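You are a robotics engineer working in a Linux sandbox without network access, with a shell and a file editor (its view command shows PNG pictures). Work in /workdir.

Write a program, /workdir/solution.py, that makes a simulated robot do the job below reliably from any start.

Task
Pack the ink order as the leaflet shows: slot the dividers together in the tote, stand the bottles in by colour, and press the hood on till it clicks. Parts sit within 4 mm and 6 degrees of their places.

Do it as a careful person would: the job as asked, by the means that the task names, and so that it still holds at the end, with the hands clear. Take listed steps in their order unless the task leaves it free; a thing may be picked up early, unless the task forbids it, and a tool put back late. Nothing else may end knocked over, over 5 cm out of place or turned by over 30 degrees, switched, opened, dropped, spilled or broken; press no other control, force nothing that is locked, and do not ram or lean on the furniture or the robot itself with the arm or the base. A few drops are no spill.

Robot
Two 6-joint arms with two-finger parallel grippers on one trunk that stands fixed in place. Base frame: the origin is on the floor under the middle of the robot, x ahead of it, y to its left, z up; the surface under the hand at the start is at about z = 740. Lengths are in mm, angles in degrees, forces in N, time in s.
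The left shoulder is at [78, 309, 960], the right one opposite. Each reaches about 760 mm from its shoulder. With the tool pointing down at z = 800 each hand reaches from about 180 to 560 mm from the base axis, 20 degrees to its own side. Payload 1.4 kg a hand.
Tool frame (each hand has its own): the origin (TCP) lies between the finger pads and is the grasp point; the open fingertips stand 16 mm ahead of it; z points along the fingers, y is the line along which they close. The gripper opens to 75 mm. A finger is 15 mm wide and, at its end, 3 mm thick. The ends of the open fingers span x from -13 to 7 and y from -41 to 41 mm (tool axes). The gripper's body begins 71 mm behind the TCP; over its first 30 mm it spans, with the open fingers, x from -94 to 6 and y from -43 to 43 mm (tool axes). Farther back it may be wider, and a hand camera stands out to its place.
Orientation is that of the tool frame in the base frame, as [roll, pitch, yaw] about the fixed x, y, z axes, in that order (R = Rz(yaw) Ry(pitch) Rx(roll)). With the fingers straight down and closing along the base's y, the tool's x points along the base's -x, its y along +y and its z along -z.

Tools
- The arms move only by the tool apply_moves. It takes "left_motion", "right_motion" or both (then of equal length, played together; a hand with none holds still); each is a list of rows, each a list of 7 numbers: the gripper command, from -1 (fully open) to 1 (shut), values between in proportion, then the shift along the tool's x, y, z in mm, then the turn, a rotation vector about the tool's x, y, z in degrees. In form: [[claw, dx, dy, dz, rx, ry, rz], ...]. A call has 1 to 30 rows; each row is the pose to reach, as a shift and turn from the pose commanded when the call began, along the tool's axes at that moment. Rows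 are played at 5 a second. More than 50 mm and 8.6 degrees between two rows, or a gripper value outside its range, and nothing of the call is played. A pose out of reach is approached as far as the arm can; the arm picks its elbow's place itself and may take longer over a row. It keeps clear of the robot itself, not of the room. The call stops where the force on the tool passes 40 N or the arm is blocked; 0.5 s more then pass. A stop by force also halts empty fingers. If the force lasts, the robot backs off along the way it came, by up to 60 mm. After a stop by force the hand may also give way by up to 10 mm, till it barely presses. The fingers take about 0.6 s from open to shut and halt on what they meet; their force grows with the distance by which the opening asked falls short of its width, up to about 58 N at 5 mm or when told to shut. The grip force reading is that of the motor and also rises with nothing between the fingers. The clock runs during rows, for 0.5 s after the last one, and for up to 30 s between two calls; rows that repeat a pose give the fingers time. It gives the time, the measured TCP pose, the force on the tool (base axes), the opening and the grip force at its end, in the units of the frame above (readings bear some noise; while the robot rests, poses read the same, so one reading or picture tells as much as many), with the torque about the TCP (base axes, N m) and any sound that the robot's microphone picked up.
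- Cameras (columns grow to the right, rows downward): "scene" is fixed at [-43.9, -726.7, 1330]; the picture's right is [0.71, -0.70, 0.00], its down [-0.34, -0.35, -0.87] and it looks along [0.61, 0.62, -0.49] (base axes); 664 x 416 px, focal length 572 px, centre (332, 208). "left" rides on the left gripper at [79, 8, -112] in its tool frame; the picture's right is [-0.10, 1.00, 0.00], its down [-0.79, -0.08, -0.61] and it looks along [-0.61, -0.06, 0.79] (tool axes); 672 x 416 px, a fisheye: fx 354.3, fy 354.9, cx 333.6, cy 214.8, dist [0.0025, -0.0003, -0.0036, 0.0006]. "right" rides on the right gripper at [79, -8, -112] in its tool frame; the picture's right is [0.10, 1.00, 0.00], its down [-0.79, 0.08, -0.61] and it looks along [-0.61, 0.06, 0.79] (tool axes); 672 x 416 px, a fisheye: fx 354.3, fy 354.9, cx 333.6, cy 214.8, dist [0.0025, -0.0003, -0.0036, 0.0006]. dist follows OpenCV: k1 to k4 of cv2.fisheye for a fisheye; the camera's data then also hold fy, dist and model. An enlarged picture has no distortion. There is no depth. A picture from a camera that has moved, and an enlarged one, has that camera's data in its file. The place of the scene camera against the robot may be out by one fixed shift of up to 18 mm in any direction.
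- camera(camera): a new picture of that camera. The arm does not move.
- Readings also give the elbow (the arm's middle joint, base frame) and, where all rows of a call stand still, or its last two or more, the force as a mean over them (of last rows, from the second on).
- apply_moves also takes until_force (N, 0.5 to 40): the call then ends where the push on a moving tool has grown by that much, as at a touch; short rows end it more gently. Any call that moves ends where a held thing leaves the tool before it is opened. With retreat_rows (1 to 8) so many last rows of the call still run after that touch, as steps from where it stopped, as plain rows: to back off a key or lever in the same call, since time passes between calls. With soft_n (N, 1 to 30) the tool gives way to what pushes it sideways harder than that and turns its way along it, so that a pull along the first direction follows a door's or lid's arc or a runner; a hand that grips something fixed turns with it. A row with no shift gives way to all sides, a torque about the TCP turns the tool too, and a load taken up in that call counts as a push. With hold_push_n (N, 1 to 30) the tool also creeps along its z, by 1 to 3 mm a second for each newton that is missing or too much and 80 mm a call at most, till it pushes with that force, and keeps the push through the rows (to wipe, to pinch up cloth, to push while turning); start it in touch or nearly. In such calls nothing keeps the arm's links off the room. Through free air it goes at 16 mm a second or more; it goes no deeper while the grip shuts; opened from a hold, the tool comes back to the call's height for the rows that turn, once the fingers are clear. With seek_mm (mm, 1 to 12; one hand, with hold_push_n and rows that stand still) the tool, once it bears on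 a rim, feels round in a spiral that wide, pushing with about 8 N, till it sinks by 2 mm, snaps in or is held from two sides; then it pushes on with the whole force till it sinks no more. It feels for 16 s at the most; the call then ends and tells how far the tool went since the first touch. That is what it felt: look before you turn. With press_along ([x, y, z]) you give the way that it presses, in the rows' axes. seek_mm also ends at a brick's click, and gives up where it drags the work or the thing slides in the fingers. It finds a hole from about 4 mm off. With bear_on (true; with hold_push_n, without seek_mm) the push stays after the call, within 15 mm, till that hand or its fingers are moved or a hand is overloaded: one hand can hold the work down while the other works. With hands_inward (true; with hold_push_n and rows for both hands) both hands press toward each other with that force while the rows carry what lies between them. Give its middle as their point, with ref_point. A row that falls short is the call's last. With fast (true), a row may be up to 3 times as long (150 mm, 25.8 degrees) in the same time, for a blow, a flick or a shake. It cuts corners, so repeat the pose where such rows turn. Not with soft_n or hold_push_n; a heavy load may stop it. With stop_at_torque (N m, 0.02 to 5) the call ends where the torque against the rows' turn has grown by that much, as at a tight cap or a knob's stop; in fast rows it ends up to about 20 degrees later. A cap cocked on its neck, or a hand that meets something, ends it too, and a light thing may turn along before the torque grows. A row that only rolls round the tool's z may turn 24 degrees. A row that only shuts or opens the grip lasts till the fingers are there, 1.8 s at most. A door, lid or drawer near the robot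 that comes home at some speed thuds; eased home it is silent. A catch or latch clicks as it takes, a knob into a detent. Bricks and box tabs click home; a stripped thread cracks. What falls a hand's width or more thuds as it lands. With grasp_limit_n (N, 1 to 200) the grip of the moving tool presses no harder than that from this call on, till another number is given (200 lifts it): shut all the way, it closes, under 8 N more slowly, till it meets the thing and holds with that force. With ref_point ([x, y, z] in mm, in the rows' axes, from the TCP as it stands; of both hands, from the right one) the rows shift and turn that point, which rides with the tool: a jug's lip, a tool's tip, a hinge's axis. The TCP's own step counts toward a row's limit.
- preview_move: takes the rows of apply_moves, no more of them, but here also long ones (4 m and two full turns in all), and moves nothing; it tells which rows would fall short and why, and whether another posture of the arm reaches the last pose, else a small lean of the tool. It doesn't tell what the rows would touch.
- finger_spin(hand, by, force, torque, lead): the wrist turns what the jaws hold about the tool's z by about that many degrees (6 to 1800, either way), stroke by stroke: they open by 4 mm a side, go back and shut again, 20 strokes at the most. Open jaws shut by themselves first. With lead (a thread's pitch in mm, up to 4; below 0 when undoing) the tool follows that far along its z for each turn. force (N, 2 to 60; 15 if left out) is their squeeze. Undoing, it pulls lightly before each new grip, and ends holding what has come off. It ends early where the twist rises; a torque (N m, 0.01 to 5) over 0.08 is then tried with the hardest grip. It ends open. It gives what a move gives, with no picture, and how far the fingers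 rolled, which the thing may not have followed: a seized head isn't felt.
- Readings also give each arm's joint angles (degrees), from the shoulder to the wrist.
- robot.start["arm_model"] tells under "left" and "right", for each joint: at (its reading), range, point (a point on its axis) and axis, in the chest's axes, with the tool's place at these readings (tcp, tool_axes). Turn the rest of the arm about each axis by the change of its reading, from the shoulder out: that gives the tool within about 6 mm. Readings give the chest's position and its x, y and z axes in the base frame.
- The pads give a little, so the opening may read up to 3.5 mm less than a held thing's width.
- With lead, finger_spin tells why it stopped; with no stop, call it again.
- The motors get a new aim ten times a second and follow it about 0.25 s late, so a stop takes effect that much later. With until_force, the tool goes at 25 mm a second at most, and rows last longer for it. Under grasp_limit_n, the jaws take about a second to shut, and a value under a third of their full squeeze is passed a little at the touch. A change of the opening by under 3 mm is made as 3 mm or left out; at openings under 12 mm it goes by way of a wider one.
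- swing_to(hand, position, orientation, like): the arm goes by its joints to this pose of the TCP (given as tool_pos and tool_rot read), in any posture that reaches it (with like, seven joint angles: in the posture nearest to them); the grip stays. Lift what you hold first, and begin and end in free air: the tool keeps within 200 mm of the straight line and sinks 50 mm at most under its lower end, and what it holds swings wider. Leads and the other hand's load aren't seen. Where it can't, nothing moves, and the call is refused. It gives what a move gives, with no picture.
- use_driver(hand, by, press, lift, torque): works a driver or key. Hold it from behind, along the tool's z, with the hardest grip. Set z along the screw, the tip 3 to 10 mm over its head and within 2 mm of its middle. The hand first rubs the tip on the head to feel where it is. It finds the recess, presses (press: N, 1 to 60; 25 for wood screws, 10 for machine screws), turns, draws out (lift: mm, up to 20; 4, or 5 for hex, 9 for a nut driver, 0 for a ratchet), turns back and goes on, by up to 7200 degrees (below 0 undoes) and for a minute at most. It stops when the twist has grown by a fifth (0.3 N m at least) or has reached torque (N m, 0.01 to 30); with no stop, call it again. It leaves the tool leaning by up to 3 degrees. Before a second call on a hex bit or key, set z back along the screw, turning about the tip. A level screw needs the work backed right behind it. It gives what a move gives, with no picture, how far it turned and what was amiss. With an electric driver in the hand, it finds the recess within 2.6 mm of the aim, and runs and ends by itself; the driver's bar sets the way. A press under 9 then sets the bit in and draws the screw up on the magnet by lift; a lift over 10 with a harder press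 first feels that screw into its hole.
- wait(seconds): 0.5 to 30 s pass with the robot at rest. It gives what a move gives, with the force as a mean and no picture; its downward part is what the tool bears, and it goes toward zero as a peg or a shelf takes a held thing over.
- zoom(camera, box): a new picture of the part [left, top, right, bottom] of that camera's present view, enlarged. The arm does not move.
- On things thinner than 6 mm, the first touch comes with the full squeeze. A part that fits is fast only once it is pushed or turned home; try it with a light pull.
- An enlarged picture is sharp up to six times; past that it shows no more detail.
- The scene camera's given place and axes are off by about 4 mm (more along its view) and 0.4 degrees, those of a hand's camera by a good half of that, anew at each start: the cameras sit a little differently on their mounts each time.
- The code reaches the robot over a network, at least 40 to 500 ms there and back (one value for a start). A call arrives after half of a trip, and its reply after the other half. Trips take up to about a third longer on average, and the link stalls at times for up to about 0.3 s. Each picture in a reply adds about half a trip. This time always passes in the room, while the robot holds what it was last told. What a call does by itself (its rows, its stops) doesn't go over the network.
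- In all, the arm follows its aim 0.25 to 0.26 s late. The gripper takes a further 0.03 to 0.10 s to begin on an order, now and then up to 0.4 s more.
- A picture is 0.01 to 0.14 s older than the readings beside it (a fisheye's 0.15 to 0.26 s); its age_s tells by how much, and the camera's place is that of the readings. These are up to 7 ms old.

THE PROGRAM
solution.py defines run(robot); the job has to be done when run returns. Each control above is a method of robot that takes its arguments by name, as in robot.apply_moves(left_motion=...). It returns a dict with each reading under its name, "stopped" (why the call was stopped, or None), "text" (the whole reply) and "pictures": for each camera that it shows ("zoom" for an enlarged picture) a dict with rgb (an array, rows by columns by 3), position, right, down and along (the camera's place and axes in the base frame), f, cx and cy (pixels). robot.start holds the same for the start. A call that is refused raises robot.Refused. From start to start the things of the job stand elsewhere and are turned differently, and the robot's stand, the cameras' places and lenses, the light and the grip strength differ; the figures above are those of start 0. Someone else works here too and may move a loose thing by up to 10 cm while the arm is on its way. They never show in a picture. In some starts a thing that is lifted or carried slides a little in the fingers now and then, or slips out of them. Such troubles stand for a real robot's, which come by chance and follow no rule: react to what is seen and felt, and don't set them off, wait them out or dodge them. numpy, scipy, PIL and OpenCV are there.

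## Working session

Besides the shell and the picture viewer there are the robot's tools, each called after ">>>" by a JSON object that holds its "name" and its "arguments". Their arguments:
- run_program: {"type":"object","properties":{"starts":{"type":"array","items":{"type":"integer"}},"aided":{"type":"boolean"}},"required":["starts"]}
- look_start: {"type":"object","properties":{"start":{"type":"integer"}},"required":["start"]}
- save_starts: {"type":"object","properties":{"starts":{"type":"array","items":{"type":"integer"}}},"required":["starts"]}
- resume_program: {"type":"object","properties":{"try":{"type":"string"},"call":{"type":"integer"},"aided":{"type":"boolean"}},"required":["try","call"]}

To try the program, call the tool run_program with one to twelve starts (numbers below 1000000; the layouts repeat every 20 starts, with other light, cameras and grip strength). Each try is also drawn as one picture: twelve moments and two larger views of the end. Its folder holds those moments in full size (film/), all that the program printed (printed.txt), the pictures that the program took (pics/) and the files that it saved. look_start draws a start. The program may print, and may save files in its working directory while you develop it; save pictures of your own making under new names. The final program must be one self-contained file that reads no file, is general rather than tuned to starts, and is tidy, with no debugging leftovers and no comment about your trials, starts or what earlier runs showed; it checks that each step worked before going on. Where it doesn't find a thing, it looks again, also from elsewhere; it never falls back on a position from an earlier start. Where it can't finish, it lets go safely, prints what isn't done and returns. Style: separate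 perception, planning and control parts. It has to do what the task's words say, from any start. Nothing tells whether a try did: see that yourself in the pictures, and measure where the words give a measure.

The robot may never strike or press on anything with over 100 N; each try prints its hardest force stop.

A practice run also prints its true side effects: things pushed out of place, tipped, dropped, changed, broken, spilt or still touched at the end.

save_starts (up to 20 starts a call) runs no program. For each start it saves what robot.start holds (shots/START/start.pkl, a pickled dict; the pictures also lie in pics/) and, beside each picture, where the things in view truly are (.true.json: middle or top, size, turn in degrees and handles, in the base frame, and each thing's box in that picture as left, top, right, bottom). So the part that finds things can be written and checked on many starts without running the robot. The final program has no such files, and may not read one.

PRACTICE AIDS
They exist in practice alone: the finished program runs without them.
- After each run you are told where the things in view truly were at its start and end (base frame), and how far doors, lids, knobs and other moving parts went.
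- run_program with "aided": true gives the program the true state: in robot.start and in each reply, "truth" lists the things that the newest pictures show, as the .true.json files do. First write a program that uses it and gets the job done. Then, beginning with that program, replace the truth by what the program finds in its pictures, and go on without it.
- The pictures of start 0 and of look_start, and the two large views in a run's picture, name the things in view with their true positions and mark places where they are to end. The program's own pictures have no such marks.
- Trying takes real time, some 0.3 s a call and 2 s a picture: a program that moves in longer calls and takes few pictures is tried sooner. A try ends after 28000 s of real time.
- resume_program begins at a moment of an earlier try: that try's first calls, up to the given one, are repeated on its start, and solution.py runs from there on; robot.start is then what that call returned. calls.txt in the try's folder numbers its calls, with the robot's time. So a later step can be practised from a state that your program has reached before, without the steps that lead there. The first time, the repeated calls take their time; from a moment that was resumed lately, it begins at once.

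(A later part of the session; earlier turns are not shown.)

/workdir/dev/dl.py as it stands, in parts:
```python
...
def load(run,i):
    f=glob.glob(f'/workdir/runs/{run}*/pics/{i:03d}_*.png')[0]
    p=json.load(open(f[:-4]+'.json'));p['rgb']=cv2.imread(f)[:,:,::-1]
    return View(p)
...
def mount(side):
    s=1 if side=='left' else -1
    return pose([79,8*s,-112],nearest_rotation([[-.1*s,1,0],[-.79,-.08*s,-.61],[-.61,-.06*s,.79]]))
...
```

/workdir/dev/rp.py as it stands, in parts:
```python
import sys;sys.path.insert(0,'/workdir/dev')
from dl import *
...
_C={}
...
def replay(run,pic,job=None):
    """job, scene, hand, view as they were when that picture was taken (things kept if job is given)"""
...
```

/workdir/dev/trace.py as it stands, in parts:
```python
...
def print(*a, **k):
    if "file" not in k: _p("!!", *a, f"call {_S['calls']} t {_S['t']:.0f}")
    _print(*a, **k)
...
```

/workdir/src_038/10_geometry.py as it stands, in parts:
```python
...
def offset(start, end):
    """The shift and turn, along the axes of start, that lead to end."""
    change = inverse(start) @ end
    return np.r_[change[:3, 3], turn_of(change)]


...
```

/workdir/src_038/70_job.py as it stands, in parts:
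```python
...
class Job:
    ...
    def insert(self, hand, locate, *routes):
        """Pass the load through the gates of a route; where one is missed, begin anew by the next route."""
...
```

```bash
cd /workdir && head -c 1500 runs/038_start242/calls.txt; echo; cat runs/038_start242/pics/003_zoom.json; echo; cat runs/038_start242/pics/000_right.json; echo; cat dev/dl.py; ls runs | tr '\n' ' '; ls shots/0 shots/0/pics
```

```text
1 5.9 s apply_moves
2 6.3 s zoom
3 11.6 s apply_moves
4 11.9 s zoom
5 15.9 s apply_moves
6 16.2 s zoom
7 20.7 s apply_moves
8 21.1 s zoom
9 27.6 s apply_moves
10 27.9 s zoom
11 32.6 s apply_moves
12 33.0 s zoom
13 38.8 s apply_moves
14 39.1 s zoom
15 45.5 s apply_moves
16 45.9 s zoom
17 49.9 s apply_moves
18 50.2 s zoom
19 54.6 s apply_moves
20 54.9 s zoom
21 61.6 s apply_moves
22 61.9 s zoom
23 65.2 s apply_moves
24 65.5 s zoom
25 67.5 s apply_moves
26 68.0 s zoom
27 68.9 s zoom
28 72.2 s apply_moves
29 72.6 s zoom
30 74.6 s apply_moves
31 75.0 s zoom
32 77.0 s apply_moves
33 78.9 s apply_moves
34 85.8 s apply_moves
35 86.2 s zoom
36 87.8 s zoom
37 92.5 s apply_moves
38 92.8 s zoom
39 94.9 s apply_moves
40 95.2 s zoom
41 97.4 s apply_moves
42 97.7 s zoom
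43 101.1 s apply_moves
44 101.5 s zoom
45 105.9 s apply_moves
46 106.2 s zoom
47 108.5 s apply_moves
48 110.6 s apply_moves
49 111.0 s zoom
50 118.9 s apply_moves
51 119.2 s zoom
52 121.7 s apply_moves
53 122.0 s zoom
54 122.8 s zoom
55 127.0 s apply_moves
56 127.4 s zoom
57 129.6 s apply_moves
58 129.9 s zoom
59 131.7 s apply_moves
60 132.1 s zoom
61 134.0 s apply_moves
62 135.9 s apply_moves
63 142.7 s apply_moves
64 143.0 s zoom
65 144.0 s zoom
66 146.4 s apply_moves
67 146.7 s zoom
68 148.8 s apply_moves
69 149.1 s zoom
70 151.6 s apply_moves
71 152.0 s zoom
72 155.4 s apply_moves
73 155.8 s zoom
74 160.2 s apply_moves
75 160.5 s zoom
76 162.8 s apply_moves
77 164.9 s apply_moves
78 165.3 s zoom
79 170.1 s apply_moves
80
{"position": [369.8, -192.0, 1055.7], "right": [-0.4258, 0.9046, -0.0232], "down": [0.4781, 0.2467, 0.843], "along": [0.7682, 0.3478, -0.5374], "f": 301.0, "cx": 333.0, "cy": 542.4, "age_s": 0.216}
{"position": [162.7, -490.1, 1083.4], "right": [-0.0948, 0.9955, -0.0113], "down": [0.7909, 0.0821, 0.6065], "along": [0.6046, 0.0486, -0.7951], "f": 354.3, "cx": 333.6, "cy": 214.8, "fy": 354.9, "dist": [0.0025, -0.0003, -0.0036, 0.0006], "model": "fisheye", "age_s": 0.22}
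import glob,json,pickle,sys,time
for _f in sorted(glob.glob('/workdir/src/[0-9]*.py')):
    exec(compile(open(_f).read(),_f,'exec'),globals())
np.set_printoptions(precision=2,suppress=True,linewidth=170)
def load(run,i):
    f=glob.glob(f'/workdir/runs/{run}*/pics/{i:03d}_*.png')[0]
    p=json.load(open(f[:-4]+'.json'));p['rgb']=cv2.imread(f)[:,:,::-1]
    return View(p)
def draw(view,placed,idx=(0,),s=1,gain=None):
    im=view.rgb[:,:,::-1]
    im=np.clip(255*(im/np.percentile(im,98))**0.8,0,255).astype(np.uint8)
    im=cv2.resize(im,None,fx=s,fy=s,interpolation=cv2.INTER_CUBIC)
    for i in idx:
        e=EdgeSet(view,placed,i,1.5,3.0); sup=e.support(e.moved(placed[i][1]))
        for p,q in zip(e.pixels,sup):
            cv2.circle(im,tuple(int(round(x)) for x in ((p+.5)*s-.5)*8),int(8*(1 if s==1 else 1.3)),(0,255,0) if q>.25 else (0,0,255),-1,cv2.LINE_AA,3)
    return im
def tile(ims,cols,out='/workdir/tmp/a.png',scale=1):
    H=max(i.shape[0] for i in ims);W=max(i.shape[1] for i in ims)
    ims=[np.pad(i,((0,H-i.shape[0]),(0,W-i.shape[1]),(0,0))) for i in ims]
    while len(ims)%cols: ims.append(ims[0]*0)
    im=np.vstack([np.hstack(ims[i:i+cols]) for i in range(0,len(ims),cols)])
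    if scale!=1: im=cv2.resize(im,None,fx=scale,fy=scale,interpolation=cv2.INTER_AREA)
    cv2.imwrite(out,im)
def mount(side):
    s=1 if side=='left' else -1
    return pose([79,8*s,-112],nearest_rotation([[-.1*s,1,0],[-.79,-.08*s,-.61],[-.61,-.06*s,.79]]))
def label(im,t):
    cv2.putText(im,t,(3,18),0,.55,(0,255,255),1,cv2.LINE_AA);return im
def calibrate(make,P,fixed,groups,iters=6,verbose=True):
    """groups: list of [views, frame, others]; refines P and frames"""
    keys=[k for k in P if k not in fixed]
    for it in range(iters):
        B=make(**P);Bs=[make(**{**P,k:P[k]+.001}) for k in keys]
        n=len(keys)+6*len(groups);H=np.eye(n)*1e-2;g=np.zeros(n)
        for gi,(vs,T,oth) in enumerate(groups):
            eye=inverse(T)[:3,3];O=B.outline(eye,2.0001)[0]
            if isinstance(B,RoundBody):
                from scipy.spatial import cKDTree
                dO=[]
                for b in Bs:
                    o=b.outline(eye,2.0001)[0];d=o[cKDTree(o).query(O)[1]]-O;d[np.linalg.norm(d,axis=1)>.01]=0;dO.append(d*1000)
            else:
                corners=lambda b:np.vstack([s.corners for s in b.solids]);C=corners(B);E=[];o=0
                for s in B.solids:
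                    for e in s.edges: E.append([o+np.argmin(np.abs(s.corners-p).sum(1)) for p in e])
                    o+=len(s.corners)
                E=np.array(E);A=C[E[:,0]];D=C[E[:,1]]-A;dC=[(corners(b)-C)*1000 for b in Bs]
            for v in vs:
                e=EdgeSet(v,[(B,T),*oth],0,3.5 if it<iters/2 else 1.2,2.0001)
                if len(e.points)<10: continue
                gaps,w=e.pull(T,1.5 if it<iters/3 else .6 if it<iters*2/3 else .25);now=e.moved(T);p0=e.points.copy()
                if isinstance(B,RoundBody):
                    j=cKDTree(O).query(p0)[1];dP=[d[j] for d in dO]
                else:
                    lam=np.clip(((p0[:,None]-A)*D).sum(2)/(D*D).sum(1),0,1);d=np.linalg.norm(A+lam[...,None]*D-p0[:,None],axis=2);j=d.argmin(1);l=lam[np.arange(len(j)),j][:,None]
                    dP=[(1-l)*d[E[j,0]]+l*d[E[j,1]] for d in dC]
                J=np.zeros((n,len(gaps)))
                for ki in range(len(keys)):
                    e.points=p0+.01*dP[ki];J[ki]=(e.moved(T)-now)/.01
                e.points=p0
                J[len(keys)+6*gi:len(keys)+6*gi+6]=np.array([e.moved(nudge(T,.01*x))-now for x in np.eye(6)])/.01
                H+=(J*w)@J.T;g+=J@(w*gaps)
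        x=np.linalg.solve(H+np.diag([.5]*len(keys)+[0]*6*len(groups)),g)
        for k,d in zip(keys,x): P[k]+=d
        for i,G in enumerate(groups): G[1]=nudge(G[1],x[len(keys)+6*i:len(keys)+6*i+6])
        if verbose and it>=iters-2: print({k:round(float(v),2) for k,v in P.items()})
    return P
def multi(view,body,T,spread,oth=(),n=12,reach=10,seed=0):
    rng=np.random.default_rng(seed)
    fs=[fit_body(view,body,T,spread,oth,reach,start=nudge(T,rng.normal(size=6)*np.array(spread)*(.7 if i else 0))) for i in range(n)]
    return max(fs,key=lambda f:f.support*min(1,f.points/max(g.points for g in fs)*1.3))
def survey(s):
    """views and replies of the survey: list of (side, view, reply, commanded)"""
    d=glob.glob(f'/workdir/runs/00[78]_start{s}')[0]
    fs=sorted(glob.glob(d+'/pics/*_zoom.png'));log=pickle.load(open(d+'/log.pkl','rb'));out=[];last={}
    for side,G,r in log:
        if side+'_tool_pos' in r: last[side]=r
        else:
            f=fs.pop(0);p=json.load(open(f[:-4]+'.json'));p['rgb']=cv2.imread(f)[:,:,::-1]
            out.append((side,View(p),last[side],G))
    return out
def start_of(s): return pickle.load(open(f'/workdir/shots/{s}/start.pkl','rb'))
def bgr(v): return np.ascontiguousarray(v.rgb[:,:,::-1]).astype(np.uint8)
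def rp(r,side): return pose(r[side+'_tool_pos'],Rotation.from_euler('xyz',r[side+'_tool_rot'],degrees=True).as_matrix())
def plot(series,w=900,h=170,marks=True):
    """series: list of panels; a panel is (title,[(x,y),...])"""
    ims=[];cols=[(0,0,220),(0,150,0),(220,0,0),(0,150,200),(180,0,180),(90,90,90)]
    for title,cs in series:
        im=np.full((h,w,3),255,np.uint8);X=np.concatenate([np.asarray(c[0],float) for c in cs]);Y=np.concatenate([np.asarray(c[1],float) for c in cs])
        f=lambda x,y:np.c_[45+(np.asarray(x)-X.min())/(np.ptp(X)+1e-9)*(w-55),h-14-(np.asarray(y)-Y.min())/(np.ptp(Y)+1e-9)*(h-28)].astype(np.int32)
        for y in np.linspace(Y.min(),Y.max(),5):
            p=f([X.min(),X.max()],[y,y]);cv2.line(im,tuple(p[0]),tuple(p[1]),(225,225,225));cv2.putText(im,'%.2f'%y,(0,p[0,1]+4),0,.38,(0,0,0))
        for c,col in zip(cs,cols*9):
            p=f(*c[:2])
            if len(c)<3: cv2.polylines(im,[p],False,col,1,cv2.LINE_AA)
            if marks:
                for q in p: cv2.circle(im,tuple(q),2,col,-1)
        cv2.putText(im,f'{title}  x {X.min():.1f}..{X.max():.1f}',(50,11),0,.42,(0,0,0));ims.append(im)
    return np.vstack(ims)
002_start1 003_start2 004_start2 005_start2 006_start9 007_start0 007_start1 007_start2 007_start3 007_start4 007_start5 007_start6 007_start7 007_start8 007_start9 008_start10 008_start11 008_start12 008_start13 008_start14 008_start15 008_start16 008_start17 008_start18 008_start19 009_start17 009_start2 009_start9 010_start2 010_start9 011_start2 012_start1 012_start14 012_start2 012_start5 013_start1 013_start14 013_start2 014_start1 014_start14 014_start2 015_start1 015_start2 015_start7 016_start19 016_start5 017_start0 017_start13 017_start3 017_start9 018_start1 018_start9 019_start1 019_start9 020_start1 020_start9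 021_start1 021_start4 021_start9 022_start1 023_start0 023_start13 023_start19 023_start3 024_start21 024_start22 024_start24 024_start25 024_start26 024_start27 024_start28 024_start29 024_start30 024_start31 024_start32 024_start34 025_start40 025_start43 025_start47 025_start53 025_start55 025_start59 026_start64 026_start65 026_start66 026_start67 026_start68 026_start69 026_start70 026_start72 026_start74 026_start75 026_start76 026_start77 027_start61 027_start62 027_start63 027_start70 027_start71 027_start72 027_start73 027_start74 027_start75 027_start76 027_start78 027_start79 028_start80 028_start81 028_start82 028_start83 028_start84 028_start85 028_start86 028_start87 028_start88 028_start89 028_start95 028_start99 029_start19 029_start59 029_start73 029_start74 029_start79 029_start80 029_start82 029_start83 029_start87 029_start99 030_start101 030_start103 030_start105 030_start106 030_start108 030_start110 030_start111 030_start112 030_start113 030_start114 030_start117 030_start119 031_start101 031_start103 031_start105 031_start110 032_start120 032_start121 032_start122 032_start123 032_start124 032_start125 032_start126 032_start127 032_start128 032_start129 032_start130 032_start131 033_start132 033_start133 033_start134 033_start135 033_start136 033_start137 033_start138 033_start139 033_start143 033_start144 033_start146 033_start150 034_start140 034_start141 034_start142 034_start145 034_start147 034_start148 034_start153 034_start154 034_start159 034_start166 035_start159 036_start204 036_start209 036_start212 036_start213 036_start214 036_start215 036_start216 036_start217 036_start218 036_start219 036_start233 036_start239 037_start201 037_start203 037_start204 037_start205 037_start210 037_start213 037_start214 037_start219 038_start240 038_start241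 038_start242 038_start246 038_start247 038_start248 038_start251 038_start252 038_start253 038_start254 038_start258 038_start259 039_start242 039_start262 shots/0:
pics
start.pkl

shots/0/pics:
000_left.json
000_left.png
000_left.true.json
000_right.json
000_right.png
000_right.true.json
000_scene.json
000_scene.png
000_scene.true.json
```

```bash
cd /workdir && cat src/50_planning.py
```

```text
# =============================================================================
# Planning: grasps, clearances and paths.
# =============================================================================

AMPLE = 30.0            # a clearance beyond which more makes no difference
FINGER_CREDIT = 9.0     # the fingers may come this much closer to things than the rest of the hand
RELAY_COST = 45.0       # of setting a bottle down on its way
MISS_COST = 150.0       # of a grasp like one that has failed
BOTTLE_HANDS = {"right": 0, "left": 8}      # the cost of using each hand for a bottle
DIVIDER_OPENING, BOTTLE_OPENING, NARROW_OPENING, WIDE_OPENING, HOOD_OPENING = 18.0, 44.0, 38.0, 58.0, 36.0
TRUNK_FRONT = 200.0     # the tool stays ahead of this
# Changes of the joints that arch a path upward and tuck it in toward the shoulder, the smallest first.
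DETOURS = sorted((np.array([0, -arch - tuck, 1.8 * tuck, -0.8 * tuck, 0, 0])
                  for tuck in (0, 6, 12, 20, 30) for arch in (0, 2, 4, 7, 10, 14)), key=lambda change: -change[1])


def obstacles(scene, *apart):
    """What a hand must keep clear of, as (body, pose) pairs."""
    placed = [(thing.hull, thing.frame) for thing in scene.things if thing not in apart]
    return placed + [(LEAFLET_HULL, scene.tote.frame), (TRUNK_HULL, np.eye(4))]


def partner_body(hand):
    return hand_body(hand.partner.opening, 10), hand.partner.frame


def clearance(frames, points, placed):
    """For each pose, the least distance of the points that ride on it from the table and the bodies."""
    frames = np.asarray(frames)
    cloud = (points @ frames[:, :3, :3].transpose(0, 2, 1) + frames[:, None, :3, 3]).reshape(-1, 3)
    least = np.minimum(cloud[:, 2] - TABLE, AMPLE)
    for body, frame in placed:
        local = apply(inverse(frame), cloud)
        near = np.all((local > body.corners.min(0) - AMPLE) & (local < body.corners.max(0) + AMPLE), 1)
        if near.any():
            least[near] = np.minimum(least[near], body.clearance(local[near]))
    return least.reshape(len(frames), -1).min(1)


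def hand_clearance(tools, opening, placed):
    fingers, rest = hand_probes(opening)
    return np.minimum(clearance(tools, fingers, placed) + FINGER_CREDIT, clearance(tools, rest, placed))


def within_reach(hand, tool, pivot, most=40):
    """The joints for a pose, tipped toward the robot about a pivot if it is out of reach, and that tip."""
    outward = unit((tool[:3, 3] - hand.linkage.points[0]) * [1, 1, 0])
    tips = np.arange(0, most + 0.1, 0.5)
    joints, room = hand.joints_for([turned_about(tool, pivot, tip * np.cross(outward, UP)) for tip in tips])
    first = np.flatnonzero(room >= 1)
    return (joints[first[0]], tips[first[0]]) if len(first) else (None, np.inf)


def straight_path(hand, *goals, pivot=(0, 0, 0), step=10.0):
    """Joints along straight lines of the tool; pivot is in the tool frame."""
    tools = []
    for start, goal in zip((hand.frame, *goals), goals):
        change = offset(start, goal)
        count = int(max(np.linalg.norm(change[:3]), 3 * np.linalg.norm(change[3:])) / step) + 1
        tools += [nudge(start, change * share) for share in np.arange(1, count + 1) / count]
    path = [within_reach(hand, tool, apply(tool, pivot))[0] for tool in tools]
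    if any(joints is None for joints in path):
        raise Failure(f"the {hand.side} hand cannot reach there")


def free_path(scene, hand, goal_joints):
    """Joints from here to the goal, by the least detour that clears the things."""
    start, load = hand.joints, hand.load
    placed = obstacles(scene, load) + [partner_body(hand)]
    change = offset(hand.frame, hand.tool_at(goal_joints))
    count = int(max(np.linalg.norm(change[:3]) / 18, np.linalg.norm(change[3:]) / 3.5,
                    np.abs(goal_joints - start).max() / 4)) + 3
    share = np.linspace(0, 1, count + 1)
    progress = (1 - np.cos(np.pi * share)) / 2
    best = (-np.inf, None)
    direct = start + np.outer(progress, goal_joints - start)
    high = hand.joints_for(pose([400, hand.linkage.points[0, 1], TABLE + 280], tool_rotation(0, 20)))[0]
    upward = [(high - direct) * [0, 1, 1, 1, 1, 0] * part for part in (0.4, 0.7, 1)]
    for detour in DETOURS + upward:
        path = direct + np.minimum(1, 1.3 * np.sin(np.pi * share))[:, None] * detour
        if hand.linkage.room(path).min() < min(hand.linkage.room(direct).min(), 0):
            continue
        tools = np.array([hand.tool_at(joints) for joints in path])
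        gaps = np.minimum(hand_clearance(tools, hand.opening, placed), tools[:, 0, 3] - TRUNK_FRONT)
        if load is not None:
            gaps = np.minimum(gaps, clearance(tools @ load.place, surface_points(load.hull), placed))
        wanted = np.minimum(22, np.minimum(gaps[0] - 2 + 90 * progress, gaps[-1] - 2 + 90 * (1 - progress)))
        shortfall = np.min(gaps - wanted)
        if shortfall >= 0:
            return path[1:]
        if shortfall > best[0]:
            best = (shortfall, path[1:])
    if best[0] < -16:
        raise Failure(f"the {hand.side} hand has no free way")
    return best[1]


def surface_points(body):
    return np.vstack([body.corners, Body.outline(body, None, 15.0)[0]])


@dataclass
class End:
    """Where a thing is taken from or put: the poses that will do, each with its cost."""
    thing: object
    options: list
    top: float              # the hand must also reach the thing with its origin at this height
    others: tuple = ()      # obstacles besides the things


@dataclass
class Transfer:
    """One hand's way of taking a thing from where it is to a goal."""
    cost: float = np.inf
    hand: object = None
    thing: object = None
    source: np.ndarray = None   # the thing's pose, among those that look the same
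    grip: np.ndarray = None     # the tool's pose in the thing's frame
    goal: np.ndarray = None
    opening: float = 0.0

    def poised(self, distance):
        """The tool's pose some way short of its grip on the thing."""
        tool = self.thing.frame @ self.grip
        return shifted(tool, distance * unit(UP - tool[:3, 1] * tool[2, 1]))

    def keep_turn(self, anchor):
        """Of the thing's newly measured pose, keep only where one of its points is."""
        shift = apply(self.thing.frame, anchor) - apply(self.source, anchor)
        self.thing.move_to(shifted(self.source, shift), self.thing.holder)


def alike(frame, yaws, cost=0.0):
    return [(nudge(frame, [0, 0, 0, 0, 0, yaw]), cost) for yaw in yaws]


def rate_end(scene, hand, end, grips, opening):
    """For each grip the cost of the best option, by the room to move and to things, and that option."""
    frames, costs = (np.array(column) for column in zip(*end.options))
    tools = frames[:, None] @ np.array([grip for grip, _ in grips])
    raised = tools.copy()
    raised[..., 2, 3] += end.top - frames[:, None, 2, 3]
    joints, room = hand.joints_for(tools)
    room = np.minimum(room, hand.joints_for(raised)[1])
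    gaps = np.zeros_like(room)
    if (room >= 1).any():
        gaps[room >= 1] = hand_clearance(tools[room >= 1], opening, [*obstacles(scene, end.thing), *end.others])
    misses = sum(np.abs((tools - missed) / [0.25, 0.25, 0.25, 25]).max((2, 3)) < 1 for missed in scene.misses)
    costs = (costs[:, None] + MISS_COST * misses + np.where(gaps < 5, np.inf, 0.35 * np.maximum(24 - gaps, 0) ** 2)
             + 0.15 * np.maximum(22 - room, 0) ** 2
             + 0.04 * np.abs(joints[..., 5]) + 0.1 * np.abs(joints[..., 4] - 90))
    return costs.min(0), frames[costs.argmin(0)]


def plan_transfers(scene, hand_costs, sources, goals, grips, opening):
    """For each source and each goal the cheapest transfer; the grips come with their costs."""
    table = [[Transfer() for _ in goals] for _ in sources]
    for side, hand_cost in hand_costs.items():
        hand = scene.hands[side]
        rated = [[rate_end(scene, hand, end, grips, opening) for end in ends] for ends in (sources, goals)]
        for (i, (taking, taken)), (j, (putting, put)) in itertools.product(*map(enumerate, rated)):
            costs = hand_cost + taking + putting + [cost for _, cost in grips]
            k = costs.argmin()
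            if costs[k] < table[i][j].cost:
                table[i][j] = Transfer(costs[k], hand, sources[i].thing, taken[k], grips[k][0], put[k], opening)
    return table


def cheapest(*rows):
    return min(itertools.chain(*rows), key=lambda transfer: transfer.cost, default=Transfer())


def plan_route(scene, sources, stops, goals, hold, *relay_holds):
    """A bottle's transfer to a goal, or first to a stop on the table if that is better.

    A hold is a list of grips and the opening for them.
    """
    transfers = partial(plan_transfers, scene, BOTTLE_HANDS)
    direct = cheapest(*transfers(sources, goals, *hold))
    if direct.cost < RELAY_COST + 40:
        return direct
    onward = [cheapest(row).cost + RELAY_COST for row in transfers(stops, goals, *hold)]
    return cheapest([direct], *([replace(first, cost=first.cost + rest) for first, rest in zip(row, onward)]
                                for way in (hold, *relay_holds) for row in transfers(sources, stops, *way)))


def free_spots(scene, radius, *apart):
    """Places on the table with nothing within a radius."""
    spots = np.array([(x, y, TABLE) for x in range(360, 561, 50) for y in range(-476, 477, 56)], float)
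    gaps = [body.clearance(apply(inverse(frame), spots + 10 * UP)) for body, frame in obstacles(scene, *apart)]
    return spots[np.min(gaps, 0) > radius]


def plan_set_down(scene, hand):
    """A pose on the table for what a hand holds."""
    load = hand.load
    spots = free_spots(scene, np.linalg.norm(load.hull.corners[:, :2], axis=1).max() + 25, load)
    frames = [lying(spot + BOTTLE_RADIUS * UP, heading) @ upright([0, 0, -50], side) for spot in spots
              for heading in range(0, 360, 30) for side in (0, 180)] if load.colour in BOTTLES else []
    options = [(frame, 500) for frame in frames] + [option for spot in spots for option in alike(
        pose(spot), range(0, 360, 15), 0.1 * np.linalg.norm(spot - load.middle))]
    if options:
        costs, goals = rate_end(scene, hand, End(load, options, TABLE + 50), [(inverse(load.place), 0)], hand.opening)
        if np.isfinite(costs[0]):
            return goals[0]
    raise Failure(f"there is no place to set the {load.name} down")


def plan_divider(scene, dividers, seat, length):
    """A divider is gripped on its top edge between the slots, by fingers that lean along it.

    Far away it may be let go once it is in its guides, and go in leaning toward the robot.
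    """
    spots = {LONG: {-85: 12, -70: 9, -25: 0, -12: 3, 0: 8, 12: 3, 25: 0}, SHORT: {-60: 11, -50: 9, -3: 0}}[length]
    grips = [(pose([x, 0, DIVIDER_HEIGHT - 10], tool_rotation(0, lean)), cost + 0.5 * abs(lean - 20))
             for x, cost in spots.items() for lean in np.arange(5, 71, 2.5)]
    endings = [(0, 0, 0), (18, 0, 20), (34, 0, 30)]
    if length == LONG:
        endings += [(42, 0, 36)] + [(45, s * roll, 36 + 5 * roll) for roll in (4, 8, 10, 12) for s in (-1, 1)]
    options = [(frame @ pose([0, 0, height], turn([roll, 0, 0])), cost) for height, roll, cost in endings
               for frame, _ in alike(scene.tote.frame @ seat, (0, 180))]
    goal = End(None, options, TABLE + (TOTE_RIM if length == LONG else DIVIDER_TOP) + 5)
    sources = [End(divider, alike(divider.frame, (0, 180)), divider.frame[2, 3] + 20) for divider in dividers]
    return cheapest(*plan_transfers(scene, {"left": 0, "right": 25}, sources, [goal], grips, DIVIDER_OPENING))


def standing_end(bottle, position, yaws=range(-90, 91, 10)):
    in_tote = position[2] > TABLE + TOTE_FLOOR / 2 and (bottle is None or bottle.holder is not None)
    return End(bottle, alike(pose(position), yaws), TABLE + (DIVIDER_TOP + 10 if in_tote else 20))


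def lying_end(bottle, middle, heading, cost=0.0):
    options = [(lying(middle, heading) @ upright(-BOTTLE_HULL.middle, side + roll), cost + 0.01 * roll ** 2)
               for side in (0, 180) for roll in range(-36, 37, 12)]
    return End(bottle, options, middle[2] + 40)


CAP_GRIPS = [(pose(CAP_CENTRE + 3 * UP, tool_rotation(0, lean)), 0.025 * (lean - 20) ** 2)
             for lean in np.arange(10, 61, 2.5)]
SIDE_GRIPS = [(pose(CAP_CENTRE, tool_rotation(0, lean)) @ pose([0, 0, -7]), 0.1 * abs(lean - 60))
              for lean in (*range(-65, -34, 5), *range(35, 126, 5))]
BODY_GRIPS = [(pose([0, 0, z], tool_rotation(0, lean)) @ pose([0, 0, -6]), 40 + 0.2 * abs(lean - 110) + abs(z - 36))
              for z in (12, 36) for lean in range(70, 156, 7)]


def plan_bottle(scene, bottles, cells):
    """The next move of a standing bottle, toward the cell that is hardest to reach."""
    if not (bottles and cells):
        return Transfer()
    sources = [standing_end(bottle, bottle.frame[:3, 3]) for bottle in bottles]
    goals = [standing_end(None, apply(scene.tote.frame, cell)) for cell in cells]
    for goal in goals:
        goal.thing = next((bottle for bottle in bottles if bottle.holder is scene.tote), None)
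    table = plan_transfers(scene, BOTTLE_HANDS, sources, goals, CAP_GRIPS, BOTTLE_OPENING)
    hardest = np.argmax([cheapest(column).cost for column in zip(*table)])
    stops = [standing_end(None, spot) for spot in free_spots(scene, BOTTLE_RADIUS + 28)]
    return plan_route(scene, sources, stops, [goals[hardest]], (CAP_GRIPS, BOTTLE_OPENING))


def plan_centring(scene, bottle):
    """A grip on a bottle that stays in its cell."""
    end = standing_end(bottle, bottle.frame[:3, 3])
    return cheapest(*plan_transfers(scene, BOTTLE_HANDS, [end], [end], CAP_GRIPS, BOTTLE_OPENING))


def plan_raising(scene, bottle):
    """A lying bottle is gripped across its cap and stood up, or first laid down where that can be done."""
    heading = np.degrees(np.arctan2(bottle.frame[1, 2], bottle.frame[0, 2]))
    goals = [replace(standing_end(None, spot, range(-180, 180, 15)), thing=bottle)
             for spot in free_spots(scene, BOTTLE_RADIUS + 28, bottle)]
    spots = sorted(free_spots(scene, BOTTLE_HEIGHT / 2 + 25, bottle),
                   key=lambda spot: np.linalg.norm(spot - bottle.middle))
    stops = [lying_end(bottle, spot + BOTTLE_RADIUS * UP, way, 3 * rank)
             for rank, spot in enumerate(spots[:14]) for way in range(-90, 91, 45)]
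    return plan_route(scene, [lying_end(bottle, bottle.middle, heading)], stops, goals,
                      (SIDE_GRIPS, NARROW_OPENING), (BODY_GRIPS, WIDE_OPENING))


def plan_clearing(scene, bottle):
    """Take the nearest standing bottle that can be moved away from one that cannot be got at."""
    def distance(position):
        return np.linalg.norm(position[:2] - apply(bottle.frame, CAP_CENTRE)[:2])

    near = sorted((other for other in scene.bottles() if other.holder is None and other is not bottle
                   and not is_lying(other.frame) and distance(other.middle) < 170), key=lambda b: distance(b.middle))
    goals = [standing_end(None, spot) for spot in free_spots(scene, BOTTLE_RADIUS + 28) if distance(spot) > 190]
    sources = [standing_end(other, other.frame[:3, 3]) for other in near]
    table = plan_transfers(scene, BOTTLE_HANDS, sources, goals, CAP_GRIPS, BOTTLE_OPENING)
    return next((plan for plan in map(cheapest, table) if plan.hand), Transfer())


def plan_hood(scene):
    """The hood is gripped across its handle, by fingers that lean along it."""
    grips = [(pose([x, 0, HOOD_SIZE[2] + 18], tool_rotation(0, lean)), 0.4 * abs(x) + 0.5 * abs(lean - 15))
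             for x in (0, -10, -18) for lean in np.arange(5, 76, 2.5)]
    source = End(scene.hood, alike(scene.hood.frame, (0, 180)), scene.hood.frame[2, 3] + 30)
    goal = End(scene.hood, alike(scene.tote.frame @ HOOD_SEAT, (0, 180)), TABLE + TOTE_FLOOR + BOTTLE_HEIGHT + 14)
    return cheapest(*plan_transfers(scene, {"left": 0, "right": 8}, [source], [goal], grips, HOOD_OPENING))


def plan_press(scene, hands, point, others=()):
    """One of the hands, and its pose with the shut fingertips on a point."""
    grips = [(pose(rotation=tool_rotation(0, lean)) @ pose(-FINGERTIP), abs(lean - 10.0))
             for lean in np.arange(5, 51, 2.5)]
    end = End(None, alike(pose(point + 10 * UP), np.arange(-60, 61, 5)), point[2] + 25, others)
    best = cheapest(*plan_transfers(scene, {hand.side: 0 for hand in hands}, [end], [end], grips, 0))
    if best.hand is None:
        raise Failure("no hand can press there")
    return best.hand, shifted(best.goal @ best.grip, -10 * UP)


def plan_hood_press(scene, force):
    """A hand on each end of the hood: on its middle line, or as much nearer as it takes to bring a force to bear."""
    for x in (0, -18, -35, -50):
        posts = []
        for side, y in (("left", 78), ("right", -78)):
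            point = apply(scene.tote.frame, [x, y, TOTE_FLANGE + HOOD_SIZE[2]])
            posts.append(plan_press(scene, [scene.hands[side]], point, [(hand_body(0), tool) for _, tool in posts]))
        if sum(hand.strength(hand.joints_for(tool)[0]) for hand, tool in posts) > force:
            break
    return posts


@dataclass
class Gate:
    """A level that a point of a thing has to pass on its way in; poses are in the tote's frame."""
    key: list               # that point, in the thing's frame
    goal: np.ndarray        # the thing's pose as it passes
    tolerances: list = ()   # of its shift and turn about the point; the third is for the hovering height
    way: list = ()          # or else the poses by which it feels its way through
    aim: float = -7.0       # the height to go for
    passed: float = -2.0    # the height that counts as through
    slack: float = 0.0      # and how much higher, where two pushes get no farther


def divider_gates(seat, length, roll):
    """A divider goes in with its front raised and a little ahead, is drawn back to the wall, and is levelled."""
    end = length / 2

    def tipped(along, ahead, level, tip):
        lifted = seat @ pose([ahead + along, 0, level - TOTE_FLOOR], turn([roll, 0, 0]) @ turn([0, -tip, 0]))
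        return lifted @ pose([-along, 0, 0])

    if length == LONG:
        first = Gate([-end, 0, 0], tipped(-end, 3, TOTE_RIM, 4), [2, 1.5, 3, 2, 1.3, 0.9])
        stations = [(-4, 3, 3.2), (-3, -7, 0.5) if abs(roll) > 5 else (-3, -12, 1)]
    else:
        first = Gate([0, 0, 0], tipped(0, 4.5, DIVIDER_TOP, 5.5), [2.5, 1.5, 3, 1.5, 2, 1.5])
        stations = [(4, 4, 5), (-4, 2, 4.5), (-3, -14, 2)]
    way = [tipped(end, ahead, TOTE_RIM + level, tip) for ahead, level, tip in stations]
    return [first, Gate([end, 0, 0], tipped(end, 0, TOTE_RIM, 0), way=way)]


def mouth_gate(seat):
    return Gate([0, 0, 0], shifted(seat, DIVIDER_HEIGHT * UP), [1.1, 1.1, 3, 2, 2, 30])


def floor_gate(seat):
    return Gate([0, 0, 0], seat, [1.0, 1.0, 4, 1.2, 1.2, 30], aim=-1.0, passed=3.0, slack=9.0)


def hood_gates(seat, corner):
    """The hood goes on with one corner lowered and a little outside, is drawn against the tote, and is levelled."""
    outward = np.array([*corner, 0])
    key = outward * [TOTE_OUTSIDE[1], TOTE_OUTSIDE[0], 0]

    def tipped(outside, level, share):
        shift = outside * outward + (level + TOTE_RIM - TOTE_FLANGE) * UP
        return seat @ pose(key + shift, turn(share * np.cross(UP, outward * [4.7, 6.7, 0]))) @ pose(-key)

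    stations = [(4.5, -12, 1), (-3.5, -13, 1), (-3, -13.5, 0.35), (-1.5, -14, 0)]
    return [Gate(key, tipped(4.5, 0, 1), [2.5, 2.5, 3, 1.5, 1.5, 1.2]),
            Gate(-key, tipped(0, 0, 0), way=[tipped(*station) for station in stations], passed=-6.0)]


def plan_hood_routes(scene, hand, seat):
    """The hood's gates for the corners that may go first: those on the hand's side, with room to move, are best."""
    rated = []
    for corner in itertools.product((-1, 1), repeat=2):
        gates = hood_gates(seat, corner)
        frames = scene.tote.frame @ np.array([gates[0].goal, *gates[1].way])
        room = hand.joints_for(frames @ inverse(hand.load.place))[1].min()
        rated.append((room - 3 * corner[0] * (room > 3), gates))
    rated.sort(key=lambda item: -item[0])
    return [gates for rank, (merit, gates) in enumerate(rated[:3]) if merit > 0 or not rank]
```

```bash
cd /workdir && export OMP_NUM_THREADS=1 && ls runs/*/snap.pkl | wc -l && cat > tmp/fingerset.py <<'E'
import sys;sys.path.insert(0,'/workdir/dev')
from rp import *
import rp as _r
data={}
for f in sorted(glob.glob('runs/*/snap.pkl')):
    run=f.split('/')[1];s=run.split('start')[1]
    try: snaps=pickle.load(open(f,'rb'))[0]
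    except Exception as e: continue
    if not snaps or 1 not in snaps: continue
    job,sc,hand,v=replay(run,1)
    for side in ('right','left'):
        ps=[p for p in sorted(snaps)[:16] if snaps[p][0]==side and snaps[p][1]['hands'][side]['opening']>74]
        if ps and (s,side) not in data: data[s,side]=(run,ps,sc.hands[side].stated_mount)
    _r._C.clear()
pickle.dump(data,open('tmp/fingerset.pkl','wb'))
print(len(data))
for side in ('right','left'):
    M=np.array([offset(mount(side),m) for (s,sd),(r,p,m) in data.items() if sd==side]);print(side,M.mean(0),M.std(0))
print(list(data.items())[:4])
E
python tmp/fingerset.py
```

```text
125Traceback (most recent call last):
  File "/workdir/tmp/fingerset.py", line 10, in <module>
    job,sc,hand,v=replay(run,1)
                  ~~~~~~^^^^^^^
  File "/workdir/dev/rp.py", line 16, in replay
    r=_R();r.start={**start,'pictures':pics};job=Job(r)
                                                 ~~~^^^
  File "/workdir/src/70_job.py", line 29, in __init__
    self.hands = self.left, self.right = [Hand(robot, side, calibration) for side in ("left", "right")]
                                          ~~~~^^^^^^^^^^^^^^^^^^^^^^^^^^
  File "/workdir/src/60_control.py", line 49, in __init__
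    self.mount = self.stated_mount = inverse(self.read) @ View(robot.start["pictures"][side]).camera
                                                               ~~~~~~~~~~~~~~~~~~~~~~~^^^^^^
KeyError: 'left'
```

```bash
cd /workdir && export OMP_NUM_THREADS=1 && sed -i 's/^    job,sc,hand,v=replay(run,1)/    try: job,sc,hand,v=replay(run,1)\n    except KeyError: continue/' tmp/fingerset.py && python tmp/fingerset.py
```

```text
204
right [ 0.24  0.21 -0.98 -0.08 -0.04  0.11] [0.89 0.79 0.57 0.05 0.06 0.06]
left [-0.29 -0.44 -0.14 -0.08  0.05 -0.12] [0.44 0.38 0.32 0.06 0.06 0.06]
[(('40', 'right'), ('025_start40', [1, 2, 3, 4], array([[   0.1 ,   -0.79,   -0.61,   78.08],
       [   1.  ,    0.08,    0.06,   -7.76],
       [  -0.  ,   -0.61,    0.79, -113.19],
       [   0.  ,    0.  ,    0.  ,    1.  ]]))), (('40', 'left'), ('025_start40', [5, 6, 7], array([[  -0.1 ,   -0.79,   -0.61,   78.77],
       [   1.  ,   -0.08,   -0.06,    7.68],
       [  -0.  ,   -0.61,    0.79, -111.71],
       [   0.  ,    0.  ,    0.  ,    1.  ]]))), (('43', 'right'), ('025_start43', [1, 2, 3, 4], array([[   0.1 ,   -0.79,   -0.61,   79.88],
       [   1.  ,    0.08,    0.06,   -6.03],
       [   0.  ,   -0.61,    0.79, -113.05],
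       [   0.  ,    0.  ,    0.  ,    1.  ]]))), (('43', 'left'), ('025_start43', [5, 6, 7], array([[  -0.1 ,   -0.79,   -0.61,   79.56],
       [   1.  ,   -0.08,   -0.06,    8.53],
       [   0.  ,   -0.61,    0.79, -111.66],
       [   0.  ,    0.  ,    0.  ,    1.  ]])))]
```

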